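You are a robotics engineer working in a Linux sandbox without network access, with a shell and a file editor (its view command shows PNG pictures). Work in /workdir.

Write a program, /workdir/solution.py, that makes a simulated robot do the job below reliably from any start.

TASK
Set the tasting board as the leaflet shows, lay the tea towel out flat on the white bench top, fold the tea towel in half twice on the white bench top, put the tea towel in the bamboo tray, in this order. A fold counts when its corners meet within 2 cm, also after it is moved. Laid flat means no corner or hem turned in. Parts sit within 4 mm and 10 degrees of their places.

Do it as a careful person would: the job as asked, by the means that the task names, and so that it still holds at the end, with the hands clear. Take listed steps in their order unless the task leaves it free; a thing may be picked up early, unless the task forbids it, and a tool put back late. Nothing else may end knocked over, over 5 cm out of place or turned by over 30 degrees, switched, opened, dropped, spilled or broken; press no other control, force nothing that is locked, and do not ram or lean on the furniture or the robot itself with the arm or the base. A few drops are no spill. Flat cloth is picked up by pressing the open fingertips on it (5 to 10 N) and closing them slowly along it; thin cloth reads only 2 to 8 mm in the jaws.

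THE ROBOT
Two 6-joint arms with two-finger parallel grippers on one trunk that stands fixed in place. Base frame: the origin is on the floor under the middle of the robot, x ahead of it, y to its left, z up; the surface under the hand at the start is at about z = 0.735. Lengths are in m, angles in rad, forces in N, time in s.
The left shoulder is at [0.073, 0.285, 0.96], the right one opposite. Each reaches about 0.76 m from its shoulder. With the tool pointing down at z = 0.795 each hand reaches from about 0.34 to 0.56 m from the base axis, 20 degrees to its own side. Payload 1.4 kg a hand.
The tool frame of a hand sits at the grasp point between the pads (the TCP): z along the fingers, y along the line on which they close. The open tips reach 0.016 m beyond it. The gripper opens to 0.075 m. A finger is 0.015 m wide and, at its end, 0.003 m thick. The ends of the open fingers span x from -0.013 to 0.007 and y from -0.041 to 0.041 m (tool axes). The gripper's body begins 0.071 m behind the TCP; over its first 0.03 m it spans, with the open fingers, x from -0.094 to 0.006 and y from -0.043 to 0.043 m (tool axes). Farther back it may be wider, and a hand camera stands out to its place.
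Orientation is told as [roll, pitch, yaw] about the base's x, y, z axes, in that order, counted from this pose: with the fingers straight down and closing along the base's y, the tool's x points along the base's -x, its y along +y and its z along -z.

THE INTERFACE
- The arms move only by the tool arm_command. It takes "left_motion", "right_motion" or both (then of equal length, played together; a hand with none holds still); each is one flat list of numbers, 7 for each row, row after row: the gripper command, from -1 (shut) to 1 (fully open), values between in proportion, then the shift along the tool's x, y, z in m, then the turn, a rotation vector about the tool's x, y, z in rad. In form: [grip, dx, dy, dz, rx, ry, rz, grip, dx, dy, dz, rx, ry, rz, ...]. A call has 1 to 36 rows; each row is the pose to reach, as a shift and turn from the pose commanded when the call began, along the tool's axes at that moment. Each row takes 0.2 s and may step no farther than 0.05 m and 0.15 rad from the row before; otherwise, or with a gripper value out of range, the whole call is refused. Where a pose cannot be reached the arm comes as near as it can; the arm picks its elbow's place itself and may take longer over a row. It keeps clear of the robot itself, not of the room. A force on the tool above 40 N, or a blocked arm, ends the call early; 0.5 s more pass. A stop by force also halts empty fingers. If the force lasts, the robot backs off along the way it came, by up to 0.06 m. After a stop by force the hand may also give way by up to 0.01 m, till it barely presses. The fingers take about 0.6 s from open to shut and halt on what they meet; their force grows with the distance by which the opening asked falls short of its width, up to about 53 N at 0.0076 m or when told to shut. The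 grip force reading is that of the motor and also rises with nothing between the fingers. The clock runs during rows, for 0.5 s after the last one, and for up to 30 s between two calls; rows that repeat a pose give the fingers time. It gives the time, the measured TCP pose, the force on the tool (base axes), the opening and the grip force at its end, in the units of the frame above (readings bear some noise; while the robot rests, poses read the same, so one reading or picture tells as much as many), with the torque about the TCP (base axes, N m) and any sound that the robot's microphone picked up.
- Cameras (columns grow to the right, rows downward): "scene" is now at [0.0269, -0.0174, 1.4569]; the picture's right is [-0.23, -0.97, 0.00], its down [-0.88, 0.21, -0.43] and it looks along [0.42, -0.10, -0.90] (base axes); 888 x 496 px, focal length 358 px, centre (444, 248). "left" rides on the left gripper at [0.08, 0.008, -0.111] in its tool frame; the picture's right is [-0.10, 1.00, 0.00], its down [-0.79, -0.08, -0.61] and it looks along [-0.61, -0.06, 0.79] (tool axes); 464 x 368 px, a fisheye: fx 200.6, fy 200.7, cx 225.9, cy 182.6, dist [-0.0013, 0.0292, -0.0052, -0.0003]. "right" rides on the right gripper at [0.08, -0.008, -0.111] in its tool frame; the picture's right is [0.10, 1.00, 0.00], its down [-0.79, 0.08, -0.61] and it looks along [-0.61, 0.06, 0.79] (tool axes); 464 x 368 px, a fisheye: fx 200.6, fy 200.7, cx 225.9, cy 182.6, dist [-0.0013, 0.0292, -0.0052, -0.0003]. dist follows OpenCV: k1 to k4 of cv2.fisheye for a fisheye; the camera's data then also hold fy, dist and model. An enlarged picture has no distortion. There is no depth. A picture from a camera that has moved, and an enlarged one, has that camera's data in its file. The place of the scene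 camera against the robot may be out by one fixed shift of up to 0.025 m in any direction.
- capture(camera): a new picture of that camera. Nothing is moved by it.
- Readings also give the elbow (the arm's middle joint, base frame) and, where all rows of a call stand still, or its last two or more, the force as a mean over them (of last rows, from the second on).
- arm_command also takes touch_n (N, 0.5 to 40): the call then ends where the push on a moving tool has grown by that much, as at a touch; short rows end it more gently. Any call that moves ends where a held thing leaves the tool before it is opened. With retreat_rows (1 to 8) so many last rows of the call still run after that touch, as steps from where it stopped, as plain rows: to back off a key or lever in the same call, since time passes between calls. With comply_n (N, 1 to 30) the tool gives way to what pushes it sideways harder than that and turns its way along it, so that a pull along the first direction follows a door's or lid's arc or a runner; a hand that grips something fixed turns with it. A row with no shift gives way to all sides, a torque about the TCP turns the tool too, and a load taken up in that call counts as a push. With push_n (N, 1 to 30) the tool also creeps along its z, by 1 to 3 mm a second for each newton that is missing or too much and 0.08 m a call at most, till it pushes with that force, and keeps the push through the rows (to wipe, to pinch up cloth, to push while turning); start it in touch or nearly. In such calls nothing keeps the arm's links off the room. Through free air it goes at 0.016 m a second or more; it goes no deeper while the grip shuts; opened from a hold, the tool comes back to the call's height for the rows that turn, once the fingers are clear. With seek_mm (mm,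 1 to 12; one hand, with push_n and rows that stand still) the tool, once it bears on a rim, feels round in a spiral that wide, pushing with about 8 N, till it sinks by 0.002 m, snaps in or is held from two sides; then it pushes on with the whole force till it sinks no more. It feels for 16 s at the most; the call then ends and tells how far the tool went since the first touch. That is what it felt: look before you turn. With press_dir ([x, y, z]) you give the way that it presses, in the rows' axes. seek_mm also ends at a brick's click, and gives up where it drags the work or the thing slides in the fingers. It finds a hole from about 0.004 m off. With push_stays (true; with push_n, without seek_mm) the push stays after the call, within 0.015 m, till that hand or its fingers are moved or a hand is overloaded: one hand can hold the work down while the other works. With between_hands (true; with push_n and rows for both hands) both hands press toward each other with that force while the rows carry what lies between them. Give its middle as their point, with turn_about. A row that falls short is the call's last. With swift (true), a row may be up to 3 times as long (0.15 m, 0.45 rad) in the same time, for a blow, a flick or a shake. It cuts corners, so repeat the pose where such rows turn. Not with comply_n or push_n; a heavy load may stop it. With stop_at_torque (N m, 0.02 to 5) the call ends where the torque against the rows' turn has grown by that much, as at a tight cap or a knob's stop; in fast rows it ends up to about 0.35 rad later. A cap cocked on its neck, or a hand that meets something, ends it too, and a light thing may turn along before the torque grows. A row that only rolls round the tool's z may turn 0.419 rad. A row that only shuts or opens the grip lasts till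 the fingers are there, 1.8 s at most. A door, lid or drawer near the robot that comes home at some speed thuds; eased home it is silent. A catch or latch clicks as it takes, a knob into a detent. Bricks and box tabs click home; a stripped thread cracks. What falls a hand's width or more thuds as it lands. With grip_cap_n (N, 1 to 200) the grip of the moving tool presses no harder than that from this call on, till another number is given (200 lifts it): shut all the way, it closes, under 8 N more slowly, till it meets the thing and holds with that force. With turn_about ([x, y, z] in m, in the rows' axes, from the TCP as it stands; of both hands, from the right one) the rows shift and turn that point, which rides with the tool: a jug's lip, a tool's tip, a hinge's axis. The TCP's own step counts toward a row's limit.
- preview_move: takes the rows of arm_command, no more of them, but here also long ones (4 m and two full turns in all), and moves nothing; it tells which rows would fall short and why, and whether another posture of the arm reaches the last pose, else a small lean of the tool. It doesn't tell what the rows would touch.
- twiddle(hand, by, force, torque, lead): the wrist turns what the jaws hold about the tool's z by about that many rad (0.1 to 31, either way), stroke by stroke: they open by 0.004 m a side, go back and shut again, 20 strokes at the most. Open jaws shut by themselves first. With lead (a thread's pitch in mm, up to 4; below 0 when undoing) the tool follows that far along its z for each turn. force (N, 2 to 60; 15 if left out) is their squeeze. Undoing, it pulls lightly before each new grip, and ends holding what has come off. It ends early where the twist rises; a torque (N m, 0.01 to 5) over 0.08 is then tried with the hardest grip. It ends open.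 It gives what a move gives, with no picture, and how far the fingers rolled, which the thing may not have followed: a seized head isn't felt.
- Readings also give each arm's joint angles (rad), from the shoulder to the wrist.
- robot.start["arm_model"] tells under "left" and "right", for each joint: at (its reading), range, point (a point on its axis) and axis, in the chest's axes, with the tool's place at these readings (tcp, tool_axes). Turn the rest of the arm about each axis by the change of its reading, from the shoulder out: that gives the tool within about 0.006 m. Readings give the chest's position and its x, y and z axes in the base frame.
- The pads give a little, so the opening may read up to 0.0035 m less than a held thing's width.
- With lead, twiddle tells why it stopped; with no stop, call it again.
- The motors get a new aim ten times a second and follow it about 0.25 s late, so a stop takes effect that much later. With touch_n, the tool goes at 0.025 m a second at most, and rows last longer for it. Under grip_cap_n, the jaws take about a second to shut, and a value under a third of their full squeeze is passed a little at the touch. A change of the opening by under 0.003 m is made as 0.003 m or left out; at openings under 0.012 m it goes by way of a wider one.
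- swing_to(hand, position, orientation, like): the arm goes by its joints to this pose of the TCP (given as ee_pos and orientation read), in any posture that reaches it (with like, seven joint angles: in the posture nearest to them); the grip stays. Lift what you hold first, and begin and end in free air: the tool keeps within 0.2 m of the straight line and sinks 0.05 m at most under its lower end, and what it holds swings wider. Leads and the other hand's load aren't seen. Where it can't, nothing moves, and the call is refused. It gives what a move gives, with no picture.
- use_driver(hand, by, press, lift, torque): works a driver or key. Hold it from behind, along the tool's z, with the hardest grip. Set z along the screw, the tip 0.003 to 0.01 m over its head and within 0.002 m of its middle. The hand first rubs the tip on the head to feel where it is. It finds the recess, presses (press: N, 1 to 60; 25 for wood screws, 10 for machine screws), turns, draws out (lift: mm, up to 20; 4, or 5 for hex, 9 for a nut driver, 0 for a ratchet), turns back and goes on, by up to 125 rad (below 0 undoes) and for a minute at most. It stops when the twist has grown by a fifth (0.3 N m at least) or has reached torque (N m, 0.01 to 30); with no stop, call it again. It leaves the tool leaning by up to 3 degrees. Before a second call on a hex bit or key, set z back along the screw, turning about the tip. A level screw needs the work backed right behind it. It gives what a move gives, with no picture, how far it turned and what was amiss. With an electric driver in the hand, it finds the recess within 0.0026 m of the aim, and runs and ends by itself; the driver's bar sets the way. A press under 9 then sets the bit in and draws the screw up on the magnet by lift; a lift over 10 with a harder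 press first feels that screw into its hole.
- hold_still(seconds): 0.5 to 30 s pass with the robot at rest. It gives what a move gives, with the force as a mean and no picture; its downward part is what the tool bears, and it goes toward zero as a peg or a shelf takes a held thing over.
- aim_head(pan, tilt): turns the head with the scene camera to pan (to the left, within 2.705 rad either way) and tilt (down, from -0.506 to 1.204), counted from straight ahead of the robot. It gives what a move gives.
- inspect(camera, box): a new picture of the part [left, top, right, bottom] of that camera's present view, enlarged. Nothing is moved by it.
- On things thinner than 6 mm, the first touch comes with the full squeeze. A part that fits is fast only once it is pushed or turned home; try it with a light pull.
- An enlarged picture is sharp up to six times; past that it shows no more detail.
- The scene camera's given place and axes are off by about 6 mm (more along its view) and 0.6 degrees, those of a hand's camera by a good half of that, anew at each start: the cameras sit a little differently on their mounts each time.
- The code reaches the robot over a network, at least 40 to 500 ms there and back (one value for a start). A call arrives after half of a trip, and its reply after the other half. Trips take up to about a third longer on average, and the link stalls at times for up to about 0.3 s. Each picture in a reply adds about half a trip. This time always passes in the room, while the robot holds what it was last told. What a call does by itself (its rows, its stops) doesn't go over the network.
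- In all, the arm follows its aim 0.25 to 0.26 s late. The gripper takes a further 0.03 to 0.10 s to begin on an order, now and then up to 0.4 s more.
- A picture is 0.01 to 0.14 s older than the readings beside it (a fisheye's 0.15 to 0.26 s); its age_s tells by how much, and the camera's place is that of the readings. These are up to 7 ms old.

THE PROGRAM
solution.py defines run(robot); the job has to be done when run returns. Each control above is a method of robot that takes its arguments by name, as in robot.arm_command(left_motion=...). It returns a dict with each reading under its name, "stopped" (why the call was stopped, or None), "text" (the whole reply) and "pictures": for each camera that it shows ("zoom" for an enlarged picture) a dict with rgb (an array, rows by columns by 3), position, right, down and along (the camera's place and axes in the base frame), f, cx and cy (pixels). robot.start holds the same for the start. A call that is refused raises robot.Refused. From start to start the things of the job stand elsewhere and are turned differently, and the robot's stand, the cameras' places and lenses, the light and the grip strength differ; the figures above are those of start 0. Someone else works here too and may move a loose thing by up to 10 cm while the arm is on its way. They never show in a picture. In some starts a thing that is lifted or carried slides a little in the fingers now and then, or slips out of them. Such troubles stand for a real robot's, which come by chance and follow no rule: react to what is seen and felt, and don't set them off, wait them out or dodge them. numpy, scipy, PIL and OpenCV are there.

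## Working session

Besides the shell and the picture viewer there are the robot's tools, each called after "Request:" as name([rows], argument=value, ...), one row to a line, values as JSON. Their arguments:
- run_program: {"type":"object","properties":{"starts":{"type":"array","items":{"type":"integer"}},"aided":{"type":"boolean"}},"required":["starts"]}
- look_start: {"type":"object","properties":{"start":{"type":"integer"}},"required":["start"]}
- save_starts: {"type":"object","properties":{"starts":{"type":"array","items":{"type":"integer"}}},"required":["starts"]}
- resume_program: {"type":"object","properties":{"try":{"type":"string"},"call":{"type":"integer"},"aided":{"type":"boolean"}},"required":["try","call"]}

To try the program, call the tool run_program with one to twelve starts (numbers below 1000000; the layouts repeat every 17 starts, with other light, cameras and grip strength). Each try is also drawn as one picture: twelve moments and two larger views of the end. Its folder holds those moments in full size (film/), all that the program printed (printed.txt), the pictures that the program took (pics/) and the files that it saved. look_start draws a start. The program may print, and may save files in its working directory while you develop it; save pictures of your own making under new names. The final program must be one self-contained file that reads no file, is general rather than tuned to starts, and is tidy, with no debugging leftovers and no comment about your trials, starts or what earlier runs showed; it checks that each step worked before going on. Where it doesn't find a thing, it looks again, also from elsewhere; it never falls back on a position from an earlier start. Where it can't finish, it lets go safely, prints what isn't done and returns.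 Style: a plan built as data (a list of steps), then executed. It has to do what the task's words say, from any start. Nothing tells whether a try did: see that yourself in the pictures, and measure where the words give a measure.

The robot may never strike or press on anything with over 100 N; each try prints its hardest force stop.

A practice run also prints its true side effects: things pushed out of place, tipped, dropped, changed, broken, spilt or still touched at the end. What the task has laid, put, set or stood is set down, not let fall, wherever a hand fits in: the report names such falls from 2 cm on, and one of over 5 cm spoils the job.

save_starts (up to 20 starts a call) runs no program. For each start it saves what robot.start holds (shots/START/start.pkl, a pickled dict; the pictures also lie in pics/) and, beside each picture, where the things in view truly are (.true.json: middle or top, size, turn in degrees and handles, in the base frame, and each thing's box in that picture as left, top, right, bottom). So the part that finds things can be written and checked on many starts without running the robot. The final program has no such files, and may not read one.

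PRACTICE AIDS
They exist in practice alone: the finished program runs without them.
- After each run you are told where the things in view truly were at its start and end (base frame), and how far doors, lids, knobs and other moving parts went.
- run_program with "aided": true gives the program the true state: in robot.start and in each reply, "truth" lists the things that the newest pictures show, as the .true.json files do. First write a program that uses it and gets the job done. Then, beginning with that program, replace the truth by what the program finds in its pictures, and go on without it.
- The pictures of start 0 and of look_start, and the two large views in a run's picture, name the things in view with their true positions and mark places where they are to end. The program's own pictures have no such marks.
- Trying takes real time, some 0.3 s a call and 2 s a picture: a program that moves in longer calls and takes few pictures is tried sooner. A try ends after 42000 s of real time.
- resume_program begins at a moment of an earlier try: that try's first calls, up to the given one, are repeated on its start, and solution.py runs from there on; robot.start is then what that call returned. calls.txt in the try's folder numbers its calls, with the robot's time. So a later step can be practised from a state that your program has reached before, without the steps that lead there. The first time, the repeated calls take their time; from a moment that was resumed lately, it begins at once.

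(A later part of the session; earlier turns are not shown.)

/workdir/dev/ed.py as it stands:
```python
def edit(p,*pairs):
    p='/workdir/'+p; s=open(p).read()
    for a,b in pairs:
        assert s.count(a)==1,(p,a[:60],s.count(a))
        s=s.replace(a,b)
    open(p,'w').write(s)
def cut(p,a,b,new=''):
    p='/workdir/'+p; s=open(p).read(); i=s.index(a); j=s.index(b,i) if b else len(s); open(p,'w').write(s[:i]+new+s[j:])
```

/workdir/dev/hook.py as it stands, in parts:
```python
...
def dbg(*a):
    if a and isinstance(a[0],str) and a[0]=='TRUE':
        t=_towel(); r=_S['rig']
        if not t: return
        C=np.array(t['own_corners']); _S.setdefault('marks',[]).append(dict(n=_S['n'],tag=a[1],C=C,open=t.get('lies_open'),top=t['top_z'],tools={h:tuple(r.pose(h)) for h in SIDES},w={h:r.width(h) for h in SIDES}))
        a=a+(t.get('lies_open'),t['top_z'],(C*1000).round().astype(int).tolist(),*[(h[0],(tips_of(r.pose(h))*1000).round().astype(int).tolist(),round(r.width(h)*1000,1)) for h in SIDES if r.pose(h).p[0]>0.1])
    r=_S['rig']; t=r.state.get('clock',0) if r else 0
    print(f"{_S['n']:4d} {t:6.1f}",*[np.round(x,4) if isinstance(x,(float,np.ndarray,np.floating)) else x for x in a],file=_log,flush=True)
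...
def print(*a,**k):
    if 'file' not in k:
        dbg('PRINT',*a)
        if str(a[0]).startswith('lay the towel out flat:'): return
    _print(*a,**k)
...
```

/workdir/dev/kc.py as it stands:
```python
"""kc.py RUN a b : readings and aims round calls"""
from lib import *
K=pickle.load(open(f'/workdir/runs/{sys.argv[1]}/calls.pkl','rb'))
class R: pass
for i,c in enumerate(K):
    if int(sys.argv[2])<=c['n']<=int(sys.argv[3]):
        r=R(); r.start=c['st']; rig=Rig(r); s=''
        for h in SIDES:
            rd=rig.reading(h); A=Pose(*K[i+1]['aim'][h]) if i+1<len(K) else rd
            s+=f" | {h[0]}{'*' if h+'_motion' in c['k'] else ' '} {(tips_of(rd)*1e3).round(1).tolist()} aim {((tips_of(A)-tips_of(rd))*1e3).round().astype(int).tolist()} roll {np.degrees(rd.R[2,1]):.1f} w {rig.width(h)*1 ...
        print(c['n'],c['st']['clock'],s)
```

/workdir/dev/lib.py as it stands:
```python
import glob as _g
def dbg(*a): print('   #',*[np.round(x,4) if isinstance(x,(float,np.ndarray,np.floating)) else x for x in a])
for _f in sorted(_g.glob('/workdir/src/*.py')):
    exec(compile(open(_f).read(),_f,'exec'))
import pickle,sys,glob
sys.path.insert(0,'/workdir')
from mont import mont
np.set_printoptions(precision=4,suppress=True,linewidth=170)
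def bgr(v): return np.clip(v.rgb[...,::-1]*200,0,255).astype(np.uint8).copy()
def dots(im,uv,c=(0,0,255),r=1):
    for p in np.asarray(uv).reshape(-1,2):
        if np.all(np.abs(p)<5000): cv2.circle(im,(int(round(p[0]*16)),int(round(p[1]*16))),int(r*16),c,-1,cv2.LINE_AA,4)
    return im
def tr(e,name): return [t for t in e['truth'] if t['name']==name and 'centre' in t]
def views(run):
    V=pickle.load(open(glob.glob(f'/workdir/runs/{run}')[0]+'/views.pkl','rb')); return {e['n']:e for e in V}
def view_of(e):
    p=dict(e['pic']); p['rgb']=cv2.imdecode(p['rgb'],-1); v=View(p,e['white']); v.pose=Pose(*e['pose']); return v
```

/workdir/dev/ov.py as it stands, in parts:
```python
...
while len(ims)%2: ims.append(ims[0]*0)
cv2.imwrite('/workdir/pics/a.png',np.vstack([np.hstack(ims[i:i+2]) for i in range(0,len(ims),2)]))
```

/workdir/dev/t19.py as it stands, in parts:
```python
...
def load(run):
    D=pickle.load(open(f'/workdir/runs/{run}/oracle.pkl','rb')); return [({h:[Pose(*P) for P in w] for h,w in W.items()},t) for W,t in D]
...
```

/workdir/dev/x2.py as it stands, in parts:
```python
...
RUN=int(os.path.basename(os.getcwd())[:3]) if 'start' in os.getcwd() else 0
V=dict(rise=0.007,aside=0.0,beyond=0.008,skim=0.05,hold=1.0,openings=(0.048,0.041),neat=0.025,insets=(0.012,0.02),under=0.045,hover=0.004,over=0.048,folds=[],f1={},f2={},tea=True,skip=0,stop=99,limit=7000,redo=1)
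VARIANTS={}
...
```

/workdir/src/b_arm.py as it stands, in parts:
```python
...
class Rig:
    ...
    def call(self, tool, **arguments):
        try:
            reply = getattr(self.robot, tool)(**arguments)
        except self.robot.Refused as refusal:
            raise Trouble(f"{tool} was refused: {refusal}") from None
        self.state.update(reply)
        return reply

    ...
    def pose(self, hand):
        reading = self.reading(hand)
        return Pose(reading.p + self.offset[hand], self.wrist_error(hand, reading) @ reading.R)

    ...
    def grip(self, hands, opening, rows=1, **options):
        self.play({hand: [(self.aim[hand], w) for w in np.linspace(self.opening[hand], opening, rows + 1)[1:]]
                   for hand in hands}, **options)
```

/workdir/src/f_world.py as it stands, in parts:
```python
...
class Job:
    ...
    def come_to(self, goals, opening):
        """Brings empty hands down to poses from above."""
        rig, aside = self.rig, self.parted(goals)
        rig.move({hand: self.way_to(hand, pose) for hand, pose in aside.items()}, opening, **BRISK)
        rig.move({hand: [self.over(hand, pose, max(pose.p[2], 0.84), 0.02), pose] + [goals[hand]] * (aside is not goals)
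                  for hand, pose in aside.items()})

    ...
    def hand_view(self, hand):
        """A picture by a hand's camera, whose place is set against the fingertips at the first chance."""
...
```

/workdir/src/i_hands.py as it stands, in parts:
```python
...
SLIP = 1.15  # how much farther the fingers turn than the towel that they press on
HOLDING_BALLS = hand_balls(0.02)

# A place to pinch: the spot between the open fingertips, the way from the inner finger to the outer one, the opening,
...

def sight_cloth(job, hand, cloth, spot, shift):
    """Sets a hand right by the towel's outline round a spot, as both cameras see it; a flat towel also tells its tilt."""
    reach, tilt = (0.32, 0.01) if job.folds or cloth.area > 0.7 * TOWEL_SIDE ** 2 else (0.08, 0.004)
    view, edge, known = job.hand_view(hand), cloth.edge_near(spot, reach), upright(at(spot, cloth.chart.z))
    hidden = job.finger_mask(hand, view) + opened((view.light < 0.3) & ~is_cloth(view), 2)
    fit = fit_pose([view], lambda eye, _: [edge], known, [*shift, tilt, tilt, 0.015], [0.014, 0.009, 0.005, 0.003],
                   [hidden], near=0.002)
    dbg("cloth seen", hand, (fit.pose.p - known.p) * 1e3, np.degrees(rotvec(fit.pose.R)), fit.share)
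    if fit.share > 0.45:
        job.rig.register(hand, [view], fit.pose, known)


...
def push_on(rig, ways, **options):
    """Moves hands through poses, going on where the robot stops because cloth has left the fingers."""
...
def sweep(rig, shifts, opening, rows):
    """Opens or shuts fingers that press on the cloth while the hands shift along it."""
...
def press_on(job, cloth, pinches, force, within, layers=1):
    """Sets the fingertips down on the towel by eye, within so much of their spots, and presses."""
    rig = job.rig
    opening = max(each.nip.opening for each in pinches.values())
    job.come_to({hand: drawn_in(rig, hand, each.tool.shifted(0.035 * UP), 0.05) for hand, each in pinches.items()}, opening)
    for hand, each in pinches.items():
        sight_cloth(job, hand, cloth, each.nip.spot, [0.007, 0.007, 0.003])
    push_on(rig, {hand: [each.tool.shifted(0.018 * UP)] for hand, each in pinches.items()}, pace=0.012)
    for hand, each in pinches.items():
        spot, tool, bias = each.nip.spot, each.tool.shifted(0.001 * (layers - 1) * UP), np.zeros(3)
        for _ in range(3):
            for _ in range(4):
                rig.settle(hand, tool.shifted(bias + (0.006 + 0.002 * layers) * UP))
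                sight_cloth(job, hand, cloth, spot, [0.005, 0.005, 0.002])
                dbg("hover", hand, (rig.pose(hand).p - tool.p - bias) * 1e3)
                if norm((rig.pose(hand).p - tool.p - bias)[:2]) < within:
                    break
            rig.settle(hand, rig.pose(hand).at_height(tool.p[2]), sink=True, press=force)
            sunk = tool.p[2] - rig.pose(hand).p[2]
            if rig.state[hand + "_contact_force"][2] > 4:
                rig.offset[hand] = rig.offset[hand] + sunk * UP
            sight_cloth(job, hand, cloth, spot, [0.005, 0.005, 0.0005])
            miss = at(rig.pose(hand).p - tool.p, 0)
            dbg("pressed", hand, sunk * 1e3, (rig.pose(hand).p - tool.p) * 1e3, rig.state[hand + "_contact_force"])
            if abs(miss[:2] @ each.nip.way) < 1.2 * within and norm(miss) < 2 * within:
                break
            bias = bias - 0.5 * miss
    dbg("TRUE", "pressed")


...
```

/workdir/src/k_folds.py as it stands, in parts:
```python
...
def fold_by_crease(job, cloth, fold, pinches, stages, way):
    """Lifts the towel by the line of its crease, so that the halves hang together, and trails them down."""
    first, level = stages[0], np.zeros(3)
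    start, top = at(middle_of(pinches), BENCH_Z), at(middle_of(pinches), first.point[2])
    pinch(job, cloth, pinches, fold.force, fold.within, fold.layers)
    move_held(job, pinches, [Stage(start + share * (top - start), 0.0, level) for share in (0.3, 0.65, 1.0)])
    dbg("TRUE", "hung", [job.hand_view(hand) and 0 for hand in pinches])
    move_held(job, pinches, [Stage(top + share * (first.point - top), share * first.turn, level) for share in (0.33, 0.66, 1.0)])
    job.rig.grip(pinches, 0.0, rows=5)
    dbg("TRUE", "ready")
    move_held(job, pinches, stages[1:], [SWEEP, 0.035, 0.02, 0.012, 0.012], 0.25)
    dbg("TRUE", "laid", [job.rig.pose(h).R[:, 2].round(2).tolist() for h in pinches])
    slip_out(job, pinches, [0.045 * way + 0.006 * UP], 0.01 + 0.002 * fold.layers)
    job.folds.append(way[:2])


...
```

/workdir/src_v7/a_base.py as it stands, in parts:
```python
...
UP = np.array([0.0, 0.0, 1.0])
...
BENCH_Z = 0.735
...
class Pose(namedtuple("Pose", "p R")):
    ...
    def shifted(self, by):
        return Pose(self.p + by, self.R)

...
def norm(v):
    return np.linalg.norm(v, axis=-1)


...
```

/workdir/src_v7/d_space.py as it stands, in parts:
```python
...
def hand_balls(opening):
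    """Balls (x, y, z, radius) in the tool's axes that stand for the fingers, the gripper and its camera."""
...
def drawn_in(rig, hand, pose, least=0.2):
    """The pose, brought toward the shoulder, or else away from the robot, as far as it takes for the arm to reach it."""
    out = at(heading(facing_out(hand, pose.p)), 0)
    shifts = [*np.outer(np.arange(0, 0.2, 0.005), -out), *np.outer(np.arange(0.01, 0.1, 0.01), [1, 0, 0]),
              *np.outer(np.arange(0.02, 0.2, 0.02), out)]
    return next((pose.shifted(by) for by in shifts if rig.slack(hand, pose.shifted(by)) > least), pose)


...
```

```bash
cd /workdir/dev; python3 - <<'E'
from ed import *
edit('src/i_hands.py',
('''def sight_cloth(job, hand, cloth, spot, shift):
    """Sets a hand right by the towel's outline round a spot, as both cameras see it; a flat towel also tells its tilt."""
''','''def camera_height(tool):
    return tool([0.08, 0, -0.111])[2] - BENCH_Z


def sight_cloth(job, hand, cloth, spot, shift):
    """Sets a hand right by the towel's outline round a spot, as both cameras see it; a flat towel also tells its tilt."""
    if camera_height(job.rig.pose(hand)) < LOWEST_VIEW:
        return
'''),
('HOLDING_BALLS = hand_balls(0.02)\n','LOWEST_VIEW = 0.055  # a camera nearer to the bench than this sees the towel too nearly edge-on\nHOLDING_BALLS = hand_balls(0.02)\n'),
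('''    job.come_to({hand: drawn_in(rig, hand, each.tool.shifted(0.035 * UP), 0.05) for hand, each in pinches.items()}, opening)
''','''    job.come_to({hand: drawn_in(rig, hand, each.tool.shifted(max(0.035, 0.095 - camera_height(each.tool)) * UP), 0.05)
                 for hand, each in pinches.items()}, opening)
'''),
('''            bias = bias - 0.5 * miss
''','''            bias = bias - 0.5 * miss
            push_on(rig, {hand: [rig.pose(hand).shifted(0.008 * UP)]})
'''),
('''            if abs(miss[:2] @ each.nip.way) < 1.2 * within and norm(miss) < 2 * within:''','''            if not more or abs(miss[:2] @ each.nip.way) < 1.2 * within and norm(miss) < 2 * within:'''),
('''        for _ in range(3):
            for _ in range(4):
                rig.settle''','''        for more in (2, 1, 0):
            for _ in range(4):
                rig.settle'''))
edit('dev/x2.py',('rise=0.007','rise=0.002'))
E
cat > variants.py <<'E'
V.update(src='037_start208',folds=[[0,1]],skip=9,stop=9)
VARIANTS={('run',40):{},('run',41):dict(aside=0.004),('run',42):dict(aside=-0.004)}
E
python3 build.py x2.py x8.py
```

```text
2756 lines
```

Request:
resume_program(try="037_start208", call=610, aided=true)

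```text
start 208: the program ran to its end; ended at 702 s after 46 calls; force stops 0; side effects: none; picture: runs/040_start208/film.png
truly, at the start (base frame, m): tasting board middle [0.51, -0.305, 0.743], turned -103.0 degrees; clay teapot middle [0.367, -0.268, 0.759], turned -95.0 degrees; teapot lid middle [0.352, -0.449, 0.748], turned -165.0 degrees; tasting cup middle [0.278, -0.165, 0.752], turned 171.0 degrees; tasting cup middle [0.276, -0.255, 0.752], turned -40.0 degrees; tasting cup middle [0.267, -0.462, 0.752], turned -27.0 degrees; tea towel middle [0.461, -0.006, 0.75], its own corners [[0.495, 0.115, 0.736], [0.422, 0.025, 0.736], [0.474, -0.104, 0.736], [0.529, 0.009, 0.736]], 31% lying open; white bench top top [0.57, -0.01, 0.735], turned -90.0 degrees; bamboo tray top [0.41, 0.325, 0.739], turned -90.0 degrees; bamboo tray middle [0.41, 0.325, 0.746], turned -90.0 degrees
truly, at the end (base frame, m): tasting board middle [0.51, -0.305, 0.743], turned -103.0 degrees; clay teapot middle [0.546, -0.315, 0.769], turned -103.0 degrees; teapot lid middle [0.547, -0.313, 0.799], turned -38.0 degrees; tasting cup middle [0.473, -0.296, 0.762], turned -141.0 degrees; tasting cup middle [0.487, -0.231, 0.762], turned -41.0 degrees; tasting cup middle [0.457, -0.361, 0.762], turned -39.0 degrees; tea towel middle [0.464, -0.016, 0.74], its own corners [[0.523, -0.099, 0.741], [0.525, -0.095, 0.736], [0.545, -0.074, 0.737], [0.523, -0.078, 0.736]], 27% lying open; white bench top top [0.57, -0.01, 0.735], turned -90.0 degrees; bamboo tray top [0.41, 0.325, 0.739], turned -90.0 degrees; bamboo tray middle [0.41, 0.325, 0.746], turned -90.0 degrees
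fold_agai  0.27 [22 29 34] t=247
   from[144, 141, -147, -141] in[31, 30, 18, 24] w[3.6, 4.4] tip[7, 8] z[38, 36, 12, 30]
real 247 clock 702.1 calls 45
```

Request:
resume_program(try="037_start208", call=610, aided=true)

```text
start 208: the program ran to its end; ended at 704 s after 46 calls; force stops 0; side effects: tasting towel is still touched; picture: runs/041_start208/film.png
truly, at the start (base frame, m): tasting board middle [0.51, -0.305, 0.743], turned -103.0 degrees; clay teapot middle [0.367, -0.268, 0.759], turned -95.0 degrees; teapot lid middle [0.352, -0.449, 0.748], turned -165.0 degrees; tasting cup middle [0.278, -0.165, 0.752], turned 171.0 degrees; tasting cup middle [0.276, -0.255, 0.752], turned -40.0 degrees; tasting cup middle [0.267, -0.462, 0.752], turned -27.0 degrees; tea towel middle [0.461, -0.006, 0.75], its own corners [[0.495, 0.115, 0.736], [0.422, 0.025, 0.736], [0.474, -0.104, 0.736], [0.529, 0.009, 0.736]], 31% lying open; white bench top top [0.57, -0.01, 0.735], turned -90.0 degrees; bamboo tray top [0.41, 0.325, 0.739], turned -90.0 degrees; bamboo tray middle [0.41, 0.325, 0.746], turned -90.0 degrees
truly, at the end (base frame, m): tasting board middle [0.51, -0.305, 0.743], turned -103.0 degrees; clay teapot middle [0.546, -0.315, 0.769], turned -103.0 degrees; teapot lid middle [0.547, -0.313, 0.799], turned -38.0 degrees; tasting cup middle [0.473, -0.296, 0.762], turned -141.0 degrees; tasting cup middle [0.487, -0.231, 0.762], turned -41.0 degrees; tasting cup middle [0.457, -0.361, 0.762], turned -39.0 degrees; tea towel middle [0.396, -0.06, 0.767], its own corners [[0.458, -0.142, 0.748], [0.466, -0.134, 0.741], [0.463, -0.111, 0.736], [0.44, -0.126, 0.743]], 20% lying open; white bench top top [0.57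, -0.01, 0.735], turned -90.0 degrees; bamboo tray top [0.41, 0.325, 0.739], turned -90.0 degrees; bamboo tray middle [0.41, 0.325, 0.746], turned -90.0 degrees
fold_agai  0.2 [27 28 34] t=224
   from[147, 144, -143, -137] in[32, 31, 28, 36] w[3.2, 7.0] tip[6, 7] z[31, 29, 26, 46]
real 224 clock 704.2 calls 45
```

Request:
resume_program(try="037_start208", call=610, aided=true)

```text
start 208: the program ran to its end; ended at 691 s after 41 calls; force stops 0; side effects: none; picture: runs/042_start208/film.png
truly, at the start (base frame, m): tasting board middle [0.51, -0.305, 0.743], turned -103.0 degrees; clay teapot middle [0.367, -0.268, 0.759], turned -95.0 degrees; teapot lid middle [0.352, -0.449, 0.748], turned -165.0 degrees; tasting cup middle [0.278, -0.165, 0.752], turned 171.0 degrees; tasting cup middle [0.276, -0.255, 0.752], turned -40.0 degrees; tasting cup middle [0.267, -0.462, 0.752], turned -27.0 degrees; tea towel middle [0.461, -0.006, 0.75], its own corners [[0.495, 0.115, 0.736], [0.422, 0.025, 0.736], [0.474, -0.104, 0.736], [0.529, 0.009, 0.736]], 31% lying open; white bench top top [0.57, -0.01, 0.735], turned -90.0 degrees; bamboo tray top [0.41, 0.325, 0.739], turned -90.0 degrees; bamboo tray middle [0.41, 0.325, 0.746], turned -90.0 degrees
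truly, at the end (base frame, m): tasting board middle [0.51, -0.305, 0.743], turned -103.0 degrees; clay teapot middle [0.546, -0.315, 0.769], turned -103.0 degrees; teapot lid middle [0.547, -0.313, 0.799], turned -38.0 degrees; tasting cup middle [0.473, -0.296, 0.762], turned -141.0 degrees; tasting cup middle [0.487, -0.231, 0.762], turned -41.0 degrees; tasting cup middle [0.457, -0.361, 0.762], turned -39.0 degrees; tea towel middle [0.458, -0.013, 0.739], its own corners [[0.518, -0.092, 0.744], [0.534, -0.075, 0.743], [0.533, -0.078, 0.739], [0.522, -0.079, 0.736]], 27% lying open; white bench top top [0.57, -0.01, 0.735], turned -90.0 degrees; bamboo tray top [0.41, 0.325, 0.739], turned -90.0 degrees; bamboo tray middle [0.41, 0.325, 0.746], turned -90.0 degrees
fold_agai  0.27 [16 21 23] t=177
   from[137, 136, -153, -147] in[48, 21, 41, 39] w[3.4, 3.7] tip[6, 8] z[46, 30, 26, 33]
real 176 clock 691.3 calls 40
```

```bash
cd /workdir/runs; for r in 040 041 042; do echo == $r; grep -v "PREVIEW\|survey\|FOLDED\|lay plan\|STEP\|PRINT\|TRUE look\|crease p" ${r}_start208/dbg.txt | cut -c1-215; done
```

```text
== 040
   9  649.4 cloth seen right [ 3.205  8.835 -6.601] [ 1.456 -0.317  0.964] 0.7703
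  11  650.5 cloth seen left [-1.744 -7.956  1.531] [ 0.793 -0.896 -1.153] 0.7331
  13  654.1 hover right [ 6.842 -1.894 15.659]
  14  655.9 hover right [ 2.542 -1.894 11.559]
  15  657.6 hover right [ 1.242 -0.894 10.659]
  16  659.4 pressed right -1.2587 [ 1.142 -2.694  0.   ] [-0.1, -1.5, 11.6]
  19  662.3 cloth seen left [-0.623  1.9   -0.858] [-0.341 -0.247  0.441] 0.6848
  19  662.3 hover left [ 5.316  0.182 12.508]
  22  665.2 cloth seen left [-1.434 -0.363  0.089] [-0.084 -0.117  0.217] 0.6887
  22  665.2 hover left [ 3.328  1.492 10.621]
  25  668.2 cloth seen left [-0.871 -0.918 -0.409] [-0.299 -0.11   0.072] 0.6758
  25  668.2 hover left [ 1.758  1.766 10.457]
  28  671.5 cloth seen left [ 0.091  1.844 -0.098] [ 0.323  0.434 -0.237] 0.3705
  28  671.5 pressed left 1.1426 [0.158 3.166 0.2  ] [-0.5, 0.4, 11.9]
  28  671.5 TRUE pressed 0.51 0.748 [[579, -51, 738], [576, -46, 736], [289, -60, 736], [295, -59, 738]] ('l', [432, 77, 737], 71.7) ('r', [435, -43, 737], 69.5)
  29  674.7 TRUE gathered 0.42 0.762 [[556, -51, 738], [553, -46, 736], [314, -62, 736], [320, -61, 738]] ('l', [430, 76, 737], 23.5) ('r', [435, -40, 737], 21.3)
  32  683.5 TRUE shut 0.42 0.768 [[548, -61, 738], [546, -56, 736], [307, -60, 736], [319, -62, 739]] ('l', [433, 74, 742], 3.6) ('r', [438, -41, 743], 4.4)
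  33  684.6 TRUE lifted 0.4 0.788 [[549, -64, 738], [547, -59, 736], [318, -60, 736], [331, -62, 740]] ('l', [440, 73, 759], 2.9) ('r', [446, -42, 763], 4.4)
  38  689.0 TRUE hung [0, 0] 0.09 0.91 [[444, -69, 773], [443, -66, 771], [429, -48, 747], [428, -51, 765]] ('l', [438, 73, 883], 2.9) ('r', [441, -41, 885], 4.4)
  40  693.1 TRUE ready 0.09 0.912 [[629, -96, 780], [629, -95, 777], [613, -79, 753], [610, -81, 771]] ('l', [620, 46, 884], 2.9) ('r', [618, -68, 887], 4.4)
  41  695.9 TRUE laid [[0.5, 0.72, -0.48], [0.58, -0.58, -0.57]] 0.26 0.771 [[521, -97, 742], [523, -94, 736], [543, -73, 737], [521, -77, 736]] ('l', [420, 46, 744], 2.9) ('r', [419, -67, 745], 4.4)
  43  698.5 TRUE opened 0.25 0.782 [[523, -99, 741], [525, -96, 736], [545, -74, 737], [523, -78, 736]] ('l', [432, 46, 752], 13.9) ('r', [435, -66, 758], 13.8)
  44  700.1 TRUE out 0.27 0.759 [[523, -99, 741], [525, -95, 736], [545, -74, 737], [523, -78, 736]] ('l', [392, 49, 759], 13.9) ('r', [395, -68, 768], 13.8)
== 041
   9  649.3 cloth seen right [ 3.427  8.777 -6.696] [ 1.464 -0.375  0.945] 0.7703
  11  650.5 cloth seen left [-2.055 -7.82   0.785] [ 0.699 -0.982 -1.017] 0.7079
  13  654.0 hover right [ 6.355 -2.282 15.175]
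  14  655.8 hover right [ 3.255 -1.482 11.975]
  15  657.5 hover right [ 1.855 -1.182 11.275]
  16  659.3 pressed right -1.1751 [ 2.255 -3.482  0.   ] [1.1, 0.0, 11.3]
  19  662.1 cloth seen left [-0.728  1.445 -0.18 ] [-0.352 -0.15   0.252] 0.6498
  19  662.1 hover left [ 4.91   0.904 12.301]
  22  665.1 cloth seen left [-0.337 -0.492 -0.248] [-0.084 -0.099  0.121] 0.6784
  22  665.1 hover left [ 2.806  1.751 10.353]
  25  668.0 cloth seen left [-0.9   -0.648  0.095] [-0.004 -0.015 -0.157] 0.6602
  25  668.0 hover left [ 1.898  1.402 10.258]
  28  671.3 cloth seen left [0.45  1.493 0.038] [ 0.333  0.602 -0.303] 0.3825
  28  671.3 pressed left 1.2415 [-0.202  3.502  0.   ] [0.0, 0.4, 11.1]
  28  671.3 TRUE pressed 0.51 0.748 [[579, -52, 737], [576, -47, 736], [289, -60, 736], [295, -60, 738]] ('l', [428, 77, 737], 70.9) ('r', [432, -43, 737], 69.5)
  29  676.5 TRUE gathered 0.42 0.76 [[556, -51, 738], [553, -46, 736], [312, -61, 736], [318, -60, 738]] ('l', [425, 74, 737], 22.4) ('r', [432, -40, 736], 23.5)
  32  684.8 TRUE shut 0.42 0.769 [[547, -58, 738], [545, -53, 736], [317, -69, 736], [331, -69, 740]] ('l', [427, 76, 741], 3.2) ('r', [434, -42, 742], 7.0)
  33  685.8 TRUE lifted 0.4 0.789 [[548, -59, 738], [546, -54, 736], [333, -74, 736], [348, -73, 740]] ('l', [433, 75, 758], 3.2) ('r', [443, -42, 763], 6.8)
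  38  690.3 TRUE hung [0, 0] 0.07 0.912 [[439, -68, 766], [436, -60, 764], [427, -46, 761], [427, -51, 781]] ('l', [434, 74, 883], 3.2) ('r', [438, -41, 886], 6.8)
  40  694.9 TRUE ready 0.08 0.919 [[629, -101, 777], [628, -91, 773], [622, -73, 769], [620, -78, 792]] ('l', [619, 46, 886], 3.2) ('r', [623, -67, 892], 6.6)
  41  698.2 TRUE laid [[0.5, 0.72, -0.48], [0.58, -0.58, -0.57]] 0.26 0.775 [[525, -96, 739], [529, -89, 736], [527, -66, 736], [501, -80, 736]] ('l', [418, 47, 743], 3.2) ('r', [419, -67, 746], 3.7)
  43  700.8 TRUE opened 0.24 0.79 [[529, -96, 739], [533, -89, 736], [530, -66, 736], [505, -80, 736]] ('l', [431, 47, 751], 13.8) ('r', [435, -67, 758], 13.8)
  44  702.4 TRUE out 0.27 0.796 [[494, -112, 739], [499, -105, 736], [500, -82, 736], [474, -93, 736]] ('l', [391, 50, 758], 13.8) ('r', [395, -69, 768], 13.8)
== 042
   9  649.3 cloth seen right [ 2.973  7.638 -6.015] [ 1.436 -0.273  1.003] 0.7669
  11  650.5 cloth seen left [-3.098 -9.09   1.606] [ 0.495 -1.125 -0.989] 0.694
  15  654.9 cloth seen right [ 3.155 -3.175  0.327] [0.452 0.568 0.057] 0.5821
  15  654.9 hover right [ 2.565  1.422 15.096]
  16  656.8 pressed right -0.8961 [ 2.365 -1.978  0.   ] [-1.7, -0.7, 11.4]
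  19  659.6 cloth seen left [-0.898  2.697 -0.108] [-0.199  0.038 -0.189] 0.5589
  19  659.6 hover left [ 5.123 -0.664 11.789]
  22  662.5 cloth seen left [ 1.133  0.632 -0.293] [-0.08   0.26  -0.186] 0.5939
  22  662.5 hover left [ 0.251 -0.033 10.39 ]
  23  664.8 pressed left 2.1095 [-0.549  2.667  0.   ] [0.9, 0.7, 10.2]
  23  664.8 TRUE pressed 0.51 0.748 [[578, -52, 738], [576, -47, 736], [288, -60, 736], [294, -60, 738]] ('l', [436, 77, 737], 71.7) ('r', [441, -42, 737], 69.5)
  24  669.1 TRUE gathered 0.42 0.765 [[558, -48, 739], [556, -43, 736], [315, -64, 736], [320, -63, 738]] ('l', [434, 75, 737], 23.3) ('r', [442, -40, 737], 23.1)
  27  672.9 TRUE shut 0.41 0.772 [[530, -62, 736], [555, -38, 742], [329, -70, 736], [333, -67, 738]] ('l', [435, 75, 741], 3.4) ('r', [444, -39, 743], 3.7)
  28  673.9 TRUE lifted 0.39 0.791 [[530, -63, 736], [556, -39, 741], [342, -70, 736], [346, -67, 738]] ('l', [442, 76, 759], 3.4) ('r', [451, -39, 763], 3.7)
  33  678.3 TRUE hung [0, 0] 0.06 0.915 [[455, -69, 781], [455, -51, 765], [439, -56, 761], [436, -56, 768]] ('l', [441, 73, 884], 3.4) ('r', [445, -40, 887], 3.7)
  35  682.3 TRUE ready 0.07 0.914 [[642, -95, 786], [643, -76, 770], [621, -82, 764], [618, -81, 770]] ('l', [617, 46, 884], 3.4) ('r', [616, -66, 887], 3.7)
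  36  685.1 TRUE laid [[0.53, 0.67, -0.52], [0.53, -0.66, -0.53]] 0.26 0.772 [[515, -92, 745], [531, -76, 744], [531, -78, 739], [520, -79, 736]] ('l', [417, 47, 744], 3.2) ('r', [418, -67, 745], 3.7)
  38  687.8 TRUE opened 0.24 0.782 [[518, -92, 744], [534, -75, 743], [533, -78, 739], [522, -79, 736]] ('l', [430, 47, 753], 14.3) ('r', [432, -66, 756], 14.5)
  39  689.3 TRUE out 0.27 0.756 [[518, -92, 744], [534, -75, 743], [533, -78, 739], [522, -79, 736]] ('l', [389, 50, 761], 14.3) ('r', [391, -69, 766], 14.5)
```

```bash
cd /workdir/dev; cat raw.py; python3 - <<'E'
from t16 import *
ims=[]
for run in ('040_start208','041_start208','042_start208'):
    W=views(run); ns=[n for n in W if W[n]['cam']!='scene'][-2:]
    for n in ns:
        v=view_of(W[n]); im=cv2.resize(bgr(v)[40:300,110:350],None,fx=1.9,fy=1.9,interpolation=cv2.INTER_CUBIC); cv2.putText(im,f'{run[:3]} {n} {W[n]["cam"]}',(5,20),0,.7,(0,0,255),2); ims.append(im)
cv2.imwrite('/workdir/pics/a.png',np.vstack([np.hstack(ims[0::2]),np.hstack(ims[1::2])]))
E
python3 kc.py 040_start208 29 33 | cut -c1-260; python3 -c "
import pickle
for c in pickle.load(open('/workdir/runs/040_start208/calls.pkl','rb')):
    if 30<=c['n']<=32: print(c['n'],c['st']['text'][:200],len(c['k']['left_motion'])//7, c['st']['left_finger_force'], c['st']['right_finger_force'])
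"; ls ../runs/042_start208/film
```

```text
from lib import *
# raw.py cols width run:n,n   pictures cropped to the towel, true corners as small dots
ims=[]; W=int(sys.argv[2])
for a in sys.argv[3:]:
    run,ns=a.split(':'); V=views(run+'*')
    for n in ns.split(','):
        k=min(V,key=lambda k:abs(k-int(n))); e=V[k]; v=view_of(e); im=np.clip(v.rgb[...,::-1]*300,0,255).astype(np.uint8)
        px=np.argwhere((blobs(opened(is_cloth(v),2),50) or [np.ones(im.shape[:2],bool)])[0]); lo,hi=px.min(0),px.max(0); c=(lo+hi)/2; r=(hi-lo).max()/2+12; s=W/2/r
        M=np.array([[s,0,W/2-s*c[1]],[0,s,W/2-s*c[0]]]); im=cv2.warpAffine(im,M,(W,W),flags=cv2.INTER_CUBIC)
        t=[x for x in e['truth'] or [] if x['name']=='tea towel' and 'own_corners' in x]
        if t:
            for i,p in enumerate(v.project(t[0]['own_corners'])):
                p=M@[*p,1]
                if np.abs(p).max()<3000: cv2.circle(im,(int(p[0]),int(p[1])),2,(0,0,255),-1); cv2.putText(im,'ABCD'[i],(int(p[0])+4,int(p[1])-4),0,.45,(0,0,255),1)
        cv2.putText(im,f"{run} {k} {e['cam']}",(3,14),0,.55,(0,0,255),1); ims.append(im)
mont(ims,'../pics/a.png',int(sys.argv[1]),1)
29 674.7  | l* [421.2, 75.5, 734.2] aim [-34, 23, -36] roll -1.9 w 23.5 F [-0.2, 0.8, 11.3] | r* [432.2, -36.0, 727.7] aim [-39, -29, -48] roll 3.3 w 21.3 F [-0.2, -0.6, 10.7]
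30 676.2  | l* [422.4, 74.6, 737.2] aim [-2, 2, 3] roll -2.2 w 23.5 F [-1.0, -0.4, -1.4] | r* [433.4, -38.0, 730.6] aim [-3, 0, 2] roll 3.9 w 24.0 F [-2.4, 1.0, -0.4]
31 682.5  | l* [423.7, 74.3, 739.2] aim [-3, 2, 1] roll -2.3 w 3.6 F [-0.6, 0.6, -0.4] | r* [435.6, -37.6, 733.8] aim [-5, 0, -1] roll 3.4 w 4.4 F [-0.7, 0.6, -1.1]
32 683.5  | l* [423.8, 74.3, 739.3] aim [-3, 2, 1] roll -2.3 w 3.6 F [-0.6, -0.5, -0.5] | r* [435.7, -37.6, 733.9] aim [-5, 0, -1] roll 3.4 w 4.4 F [0.4, 0.8, -1.0]
33 684.6  | l* [431.1, 73.0, 756.3] aim [-2, 0, 6] roll -1.9 w 2.9 F [0.8, -0.6, -2.1] | r* [443.8, -38.3, 754.4] aim [-2, 2, 3] roll 2.8 w 4.4 F [-0.8, 0.2, -4.1]
30 clock: 676.2
left_ee_pos: [0.423, 0.0789, 0.7539]
left_orientation: [-0.047, -0.637, -1.531]
left_contact_force: [-1.0, -0.4, -1.4]
left_moment: [-0.06, -0.03, -0.02]
left_gripper_width: 0.0235
left_f 2 0.3 0.2
31 clock: 682.5
left_ee_pos: [0.4243, 0.0786, 0.7559]
left_orientation: [-0.049, -0.639, -1.529]
left_contact_force: [-0.6, 0.6, -0.4]
left_mean force: [-0.29, -0.58, -0.59]
left_moment: [-0.04, 0.0, 0.0 3 39.5 12.9
32 clock: 683.5
left_ee_pos: [0.4244, 0.0786, 0.756]
left_orientation: [-0.049, -0.639, -1.53]
left_contact_force: [-0.6, -0.5, -0.5]
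left_mean force: [0.01, -0.5, -0.57]
left_moment: [-0.02, -0.02, -0.0 2 39.9 13.0
00_630s.png
01_630s.png
02_637s.png
03_637s.png
04_637s.png
05_638s.png
06_638s.png
07_673s.png
08_673s.png
09_673s.png
10_691s.png
11_691s.png
```

View /workdir/pics/a.png

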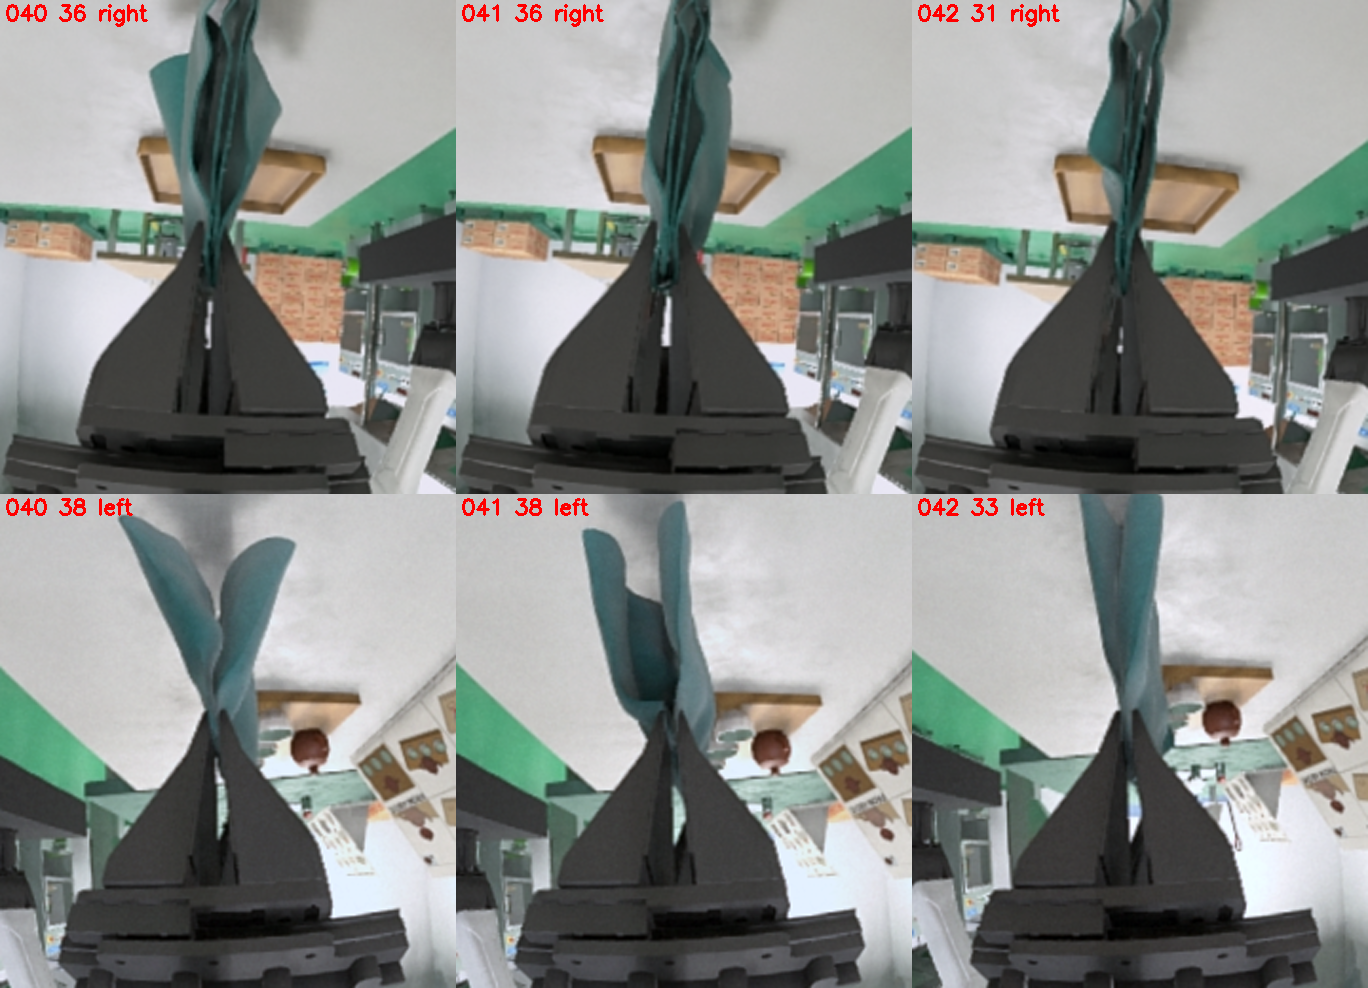

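```bash
cd /workdir/dev; python3 - <<'E'
import pickle,numpy as np
for run in ('037_start208','037_start217','037_start214','037_start205'):
    K=pickle.load(open(f'/workdir/runs/{run}/calls.pkl','rb'))
    print(run,'caps',[(c['n'],''.join(h[0] for h in('left','right') if h+'_motion' in c['k']),c['k']['grip_cap_n']) for c in K if 'grip_cap_n' in c['k']][:14])
    print('  ',[(c['st']['left_finger_force'],round(c['st']['left_gripper_width']*1e3,1),c['st']['right_finger_force'],round(c['st']['right_gripper_width']*1e3,1)) for c in K if c['k'].get('grip_cap_n')==200 and 'left_motion' in c['k'] and 'right_motion' in c['k']][-5:])
E
grep -n "grip_cap_n" ../src/*.py | cut -c1-170; sed -n '/^def pinch(/,/^def haul/p' ../src/i_hands.py
```

```text
037_start208 caps [(43, 'r', 20.0), (141, 'r', 20.0), (236, 'r', 20.0), (285, 'r', 20.0), (334, 'r', 20.0), (378, 'r', 20.0), (441, 'lr', 200), (484, 'lr', 200), (541, 'lr', 200), (618, 'lr', 200), (668, 'l', 200)]
   [(50.4, 3.1, 50.7, 2.0), (42.2, 2.6, 42.6, 1.9), (51.0, 2.2, 50.3, 2.2), (50.6, 3.7, 51.3, 3.6)]
037_start217 caps [(43, 'r', 20.0), (108, 'r', 20.0), (161, 'r', 20.0), (222, 'r', 20.0), (266, 'r', 20.0), (321, 'lr', 200), (363, 'lr', 200), (402, 'lr', 200), (442, 'lr', 200), (478, 'lr', 200), (517, 'lr', 200), (552, 'lr', 200), (603, 'lr', 200), (685, 'lr', 200)]
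   [(51.8, 2.1, 41.1, 2.3), (27.9, 2.5, 7.0, 4.8), (35.5, 2.3, 28.7, 2.3), (33.4, 2.3, 31.1, 2.5), (52.0, 3.4, 51.7, 3.8)]
037_start214 caps [(43, 'r', 20.0), (130, 'r', 20.0), (190, 'r', 20.0), (235, 'r', 20.0), (287, 'r', 20.0), (381, 'lr', 200), (426, 'lr', 200), (461, 'lr', 200), (496, 'lr', 200), (531, 'lr', 200), (579, 'lr', 200), (618, 'lr', 200), (658, 'lr', 200), (693, 'lr', 200)]
   [(43.9, 2.3, 39.4, 2.3), (34.3, 1.5, 38.6, 2.3), (34.1, 1.7, 46.6, 2.1), (27.6, 2.1, 20.0, 2.3), (10.3, 4.9, 27.5, 2.5)]
037_start205 caps [(41, 'r', 20.0), (139, 'r', 20.0), (183, 'r', 20.0), (235, 'r', 20.0), (290, 'r', 20.0), (409, 'lr', 200), (445, 'lr', 200), (487, 'lr', 200), (528, 'lr', 200), (567, 'lr', 200), (607, 'lr', 200), (642, 'lr', 200), (681, 'lr', 200), (722, 'lr', 200)]
   [(49.8, 2.4, 7.9, 0.0), (31.6, 2.4, 31.0, 2.4), (46.2, 2.4, 50.0, 2.4), (49.9, 2.4, 47.6, 2.0), (49.9, 2.0, 50.1, 2.0)]
../src/g_tea.py:134:    rig.grip([hand], 0.0, grip_cap_n=PART_GRIP)
../src/i_hands.py:195:    rig.grip(pinches, 0.0, rows=2, grip_cap_n=200)
../src/k_folds.py:184:    rig.grip([hand], 0.0, rows=2, grip_cap_n=200)
def pinch(job, cloth, pinches, force, within, layers=1):
    """Presses the open fingertips on the towel, shuts them along it and lifts them a little."""
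    rig = job.rig
    job.failed += [(hand, each.tool) for hand, each in pinches.items()]
    press_on(job, cloth, pinches, force, within, layers)
    slides = {hand: each.nip.slide * each.nip.way for hand, each in pinches.items()}
    job.outer = {hand: np.sign(each.tool.R[:2, 1] @ each.nip.way) for hand, each in pinches.items() if each.nip.slide}
    gathered = min(each.nip.gathered for each in pinches.values())
    sweep(rig, {hand: -slide for hand, slide in slides.items()}, gathered, 8 if gathered else 12)
    if gathered:
        dbg("TRUE", "gathered")
        push_on(rig, {hand: [rig.pose(hand).shifted(V["rise"] * UP)] for hand in pinches}, pace=0.004)
        sweep(rig, {hand: np.zeros(2) for hand in pinches}, 0.0, 3)
    rig.grip(pinches, 0.0, rows=2, grip_cap_n=200)
    dbg("TRUE", "shut")
    if min(rig.width(hand) for hand in pinches) < 0.35 * LAYER:
        sweep(rig, {hand: 1.2 * slide for hand, slide in slides.items()}, min(each.nip.opening for each in pinches.values()), 8)
        lift_off(job, pinches)
        raise Trouble("the fingers didn't catch the towel")
    haul(job, {hand: [rig.pose(hand).shifted(0.015 * UP)] for hand in pinches}, pace=0.008)
    dbg("TRUE", "lifted")
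    del job.failed[-len(pinches):]


def haul(job, ways, **options):
```

```bash
cd /workdir/dev; python3 - <<'E'
from ed import *
edit('src/i_hands.py',
('''        sweep(rig, {hand: np.zeros(2) for hand in pinches}, 0.0, 3)
    rig.grip(pinches, 0.0, rows=2, grip_cap_n=200)
''','''        for width in V["widths"]:
            rig.grip(pinches, width, grip_cap_n=V["cap"])
            dbg("TRUE", "closing", width, [rig.state[h + "_finger_force"] for h in pinches], V["peek"] and [job.hand_view(h) and 0 for h in pinches])
    else:
        rig.grip(pinches, 0.0, rows=2, grip_cap_n=200)
'''))
edit('src/k_folds.py',('    job.rig.grip(pinches, 0.0, rows=5)\n    dbg("TRUE", "ready")','    job.rig.call("hold_still", seconds=1.0)\n    dbg("TRUE", "ready")'))
edit('dev/x2.py',('rise=0.002','widths=(0.0,),cap=200,peek=False,rise=0.002'))
E
cat > variants.py <<'E'
V.update(src='037_start208',folds=[[0,1]],skip=9,stop=9)
VARIANTS={('run',43):dict(widths=(0.019,0.015,0.011,0.007,0.003),peek=True),('run',44):dict(widths=(0.0,),cap=5,peek=True)}
E
python3 build.py x2.py x8.py
```

```text
2759 lines
```

Request:
resume_program(try="037_start208", call=610, aided=true)

```text
start 208: the program ran to its end; ended at 699 s after 49 calls; force stops 0; side effects: none; picture: runs/043_start208/film.png
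truly, at the start (base frame, m): tasting board middle [0.51, -0.305, 0.743], turned -103.0 degrees; clay teapot middle [0.367, -0.268, 0.759], turned -95.0 degrees; teapot lid middle [0.352, -0.449, 0.748], turned -165.0 degrees; tasting cup middle [0.278, -0.165, 0.752], turned 171.0 degrees; tasting cup middle [0.276, -0.255, 0.752], turned -40.0 degrees; tasting cup middle [0.267, -0.462, 0.752], turned -27.0 degrees; tea towel middle [0.461, -0.006, 0.75], its own corners [[0.495, 0.115, 0.736], [0.422, 0.025, 0.736], [0.474, -0.104, 0.736], [0.529, 0.009, 0.736]], 31% lying open; white bench top top [0.57, -0.01, 0.735], turned -90.0 degrees; bamboo tray top [0.41, 0.325, 0.739], turned -90.0 degrees; bamboo tray middle [0.41, 0.325, 0.746], turned -90.0 degrees
truly, at the end (base frame, m): tasting board middle [0.51, -0.305, 0.743], turned -103.0 degrees; clay teapot middle [0.546, -0.315, 0.769], turned -103.0 degrees; teapot lid middle [0.547, -0.313, 0.799], turned -38.0 degrees; tasting cup middle [0.473, -0.296, 0.762], turned -141.0 degrees; tasting cup middle [0.487, -0.231, 0.762], turned -41.0 degrees; tasting cup middle [0.457, -0.361, 0.762], turned -39.0 degrees; tea towel middle [0.431, 0.015, 0.74], its own corners [[0.557, -0.047, 0.738], [0.555, -0.042, 0.736], [0.312, -0.059, 0.736], [0.318, -0.059, 0.738]], 43% lying open; white bench top top [0.57, -0.01, 0.735], turned -90.0 degrees; bamboo tray top [0.41, 0.325, 0.739], turned -90.0 degrees
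fold the towel in half again: stopped in row 1 (right hand): the held thing left the tool; the commanded pose is now the measured one
fold the towel in half again: the corners of the folded towel don't meet
fold_agai FAILED 0.43 [6 6] t=179
real 178 clock 698.5 calls 48
```

Request:
resume_program(try="037_start208", call=610, aided=true)

```text
start 208: the program ran to its end; ended at 716 s after 55 calls; force stops 0; side effects: none; picture: runs/044_start208/film.png
truly, at the start (base frame, m): tasting board middle [0.51, -0.305, 0.743], turned -103.0 degrees; clay teapot middle [0.367, -0.268, 0.759], turned -95.0 degrees; teapot lid middle [0.352, -0.449, 0.748], turned -165.0 degrees; tasting cup middle [0.278, -0.165, 0.752], turned 171.0 degrees; tasting cup middle [0.276, -0.255, 0.752], turned -40.0 degrees; tasting cup middle [0.267, -0.462, 0.752], turned -27.0 degrees; tea towel middle [0.461, -0.006, 0.75], its own corners [[0.495, 0.115, 0.736], [0.422, 0.025, 0.736], [0.474, -0.104, 0.736], [0.529, 0.009, 0.736]], 31% lying open; white bench top top [0.57, -0.01, 0.735], turned -90.0 degrees; bamboo tray top [0.41, 0.325, 0.739], turned -90.0 degrees; bamboo tray middle [0.41, 0.325, 0.746], turned -90.0 degrees
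truly, at the end (base frame, m): tasting board middle [0.51, -0.305, 0.743], turned -103.0 degrees; clay teapot middle [0.546, -0.315, 0.769], turned -103.0 degrees; teapot lid middle [0.547, -0.313, 0.799], turned -38.0 degrees; tasting cup middle [0.473, -0.296, 0.762], turned -141.0 degrees; tasting cup middle [0.487, -0.231, 0.762], turned -41.0 degrees; tasting cup middle [0.457, -0.361, 0.762], turned -39.0 degrees; tea towel middle [0.413, -0.003, 0.743], its own corners [[0.515, -0.023, 0.741], [0.513, -0.014, 0.74], [0.472, -0.011, 0.736], [0.482, -0.034, 0.739]], 26% lying open; white bench top top [0.57, -0.01, 0.735], turned -90.0 degrees; bamboo tray top [0.41, 0.325, 0.739], turned -90.0 degrees
fold the towel in half again: the fingers don't hold the towel
fold the towel in half again: the corners of the folded towel don't meet
fold_agai FAILED 0.26 [37 41 45] t=227
real 227 clock 715.1 calls 54
```

```bash
cd /workdir/runs; for r in 043 044; do echo == $r; grep "TRUE\|STOP" ${r}_start208/dbg.txt | grep -v "TRUE look" | cut -c1-235; done; cd ../dev; python3 - <<'E'
from t16 import *
ims=[]
W=views('043_start208'); L=[l for l in open('/workdir/runs/043_start208/dbg.txt') if 'TRUE closing' in l]
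for l in L[:4]:
    n=int(l.split()[0]); col=[]
    for k in (n-2,n):
        v=view_of(W[k]); im=cv2.resize(bgr(v)[110:230,165:285],None,fx=3.4,fy=3.4,interpolation=cv2.INTER_CUBIC); cv2.putText(im,f'{k} {W[k]["cam"]} {l.split()[4]}',(5,20),0,.7,(0,0,255),2); col.append(im[::-1,::-1] if 0 else im)
    ims.append(np.vstack(col))
cv2.imwrite('/workdir/pics/a.png',np.hstack(ims))
E
```

```text
== 043
  25  668.9 TRUE pressed 0.51 0.748 [[579, -52, 738], [576, -47, 736], [288, -60, 736], [295, -60, 738]] ('l', [434, 76, 737], 71.7) ('r', [436, -43, 737], 69.5)
  26  673.9 TRUE gathered 0.41 0.765 [[559, -46, 738], [556, -42, 736], [318, -62, 736], [324, -61, 738]] ('l', [433, 73, 736], 23.1) ('r', [438, -40, 736], 23.3)
  32  679.2 TRUE closing 0.019 [0.8, 0.1] [0, 0] 0.43 0.766 [[558, -45, 738], [556, -41, 736], [313, -59, 736], [318, -59, 738]] ('l', [434, 75, 740], 19.4) ('r', [440, -42, 742], 19.7)
  37  683.0 TRUE closing 0.015 [3.9, 0.0] [0, 0] 0.43 0.767 [[558, -46, 738], [556, -41, 736], [313, -59, 736], [318, -59, 738]] ('l', [434, 75, 740], 15.3) ('r', [440, -43, 742], 14.3)
  38  684.3 STOP stopped in row 1 (right hand): the held thing left the tool; the commanded pose  ('l', [0.435, 0.079, 0.757], [1.3, -0.9, 0.2]) ('r', [0.44, -0.05, 0.758], [1.1, -0.8, 0.9]) gap 0.010
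== 044
  25  668.7 TRUE pressed 0.51 0.748 [[579, -51, 738], [576, -46, 736], [289, -60, 736], [295, -60, 738]] ('l', [435, 76, 737], 71.6) ('r', [435, -44, 737], 69.5)
  26  674.5 TRUE gathered 0.42 0.764 [[559, -45, 738], [556, -40, 736], [316, -64, 736], [321, -63, 738]] ('l', [433, 74, 737], 22.3) ('r', [437, -41, 737], 23.5)
  32  680.5 TRUE closing 0.0 [3.2, 6.5] [0, 0] 0.41 0.766 [[555, -42, 738], [552, -37, 736], [306, -54, 736], [312, -54, 738]] ('l', [435, 76, 741], 4.8) ('r', [439, -42, 742], 15.0)
  32  680.5 TRUE shut 0.41 0.766 [[555, -42, 738], [552, -37, 736], [306, -54, 736], [312, -54, 738]] ('l', [435, 76, 741], 4.8) ('r', [439, -42, 742], 15.0)
  33  681.6 TRUE lifted 0.41 0.786 [[556, -44, 738], [553, -39, 736], [319, -55, 736], [324, -55, 738]] ('l', [442, 76, 758], 4.8) ('r', [447, -42, 762], 15.0)
  38  686.0 TRUE hung [0, 0] 0.06 0.91 [[448, -59, 768], [445, -51, 766], [433, -44, 749], [431, -52, 767]] ('l', [437, 74, 883], 4.8) ('r', [441, -41, 886], 15.0)
  39  689.3 STOP stopped in row 9 (right hand): the held thing left the tool; the commanded pose  ('l', [0.615, 0.055, 0.9], [-0.7, 0.7, -0.4]) ('r', [0.618, -0.08, 0.903], [0.0, 0.3, 0.3]) gap 0.043
  46  703.8 TRUE opened 0.26 0.78 [[515, -23, 741], [513, -14, 740], [472, -11, 736], [482, -34, 739]] ('l', [359, 10, 753], 35.5)
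```

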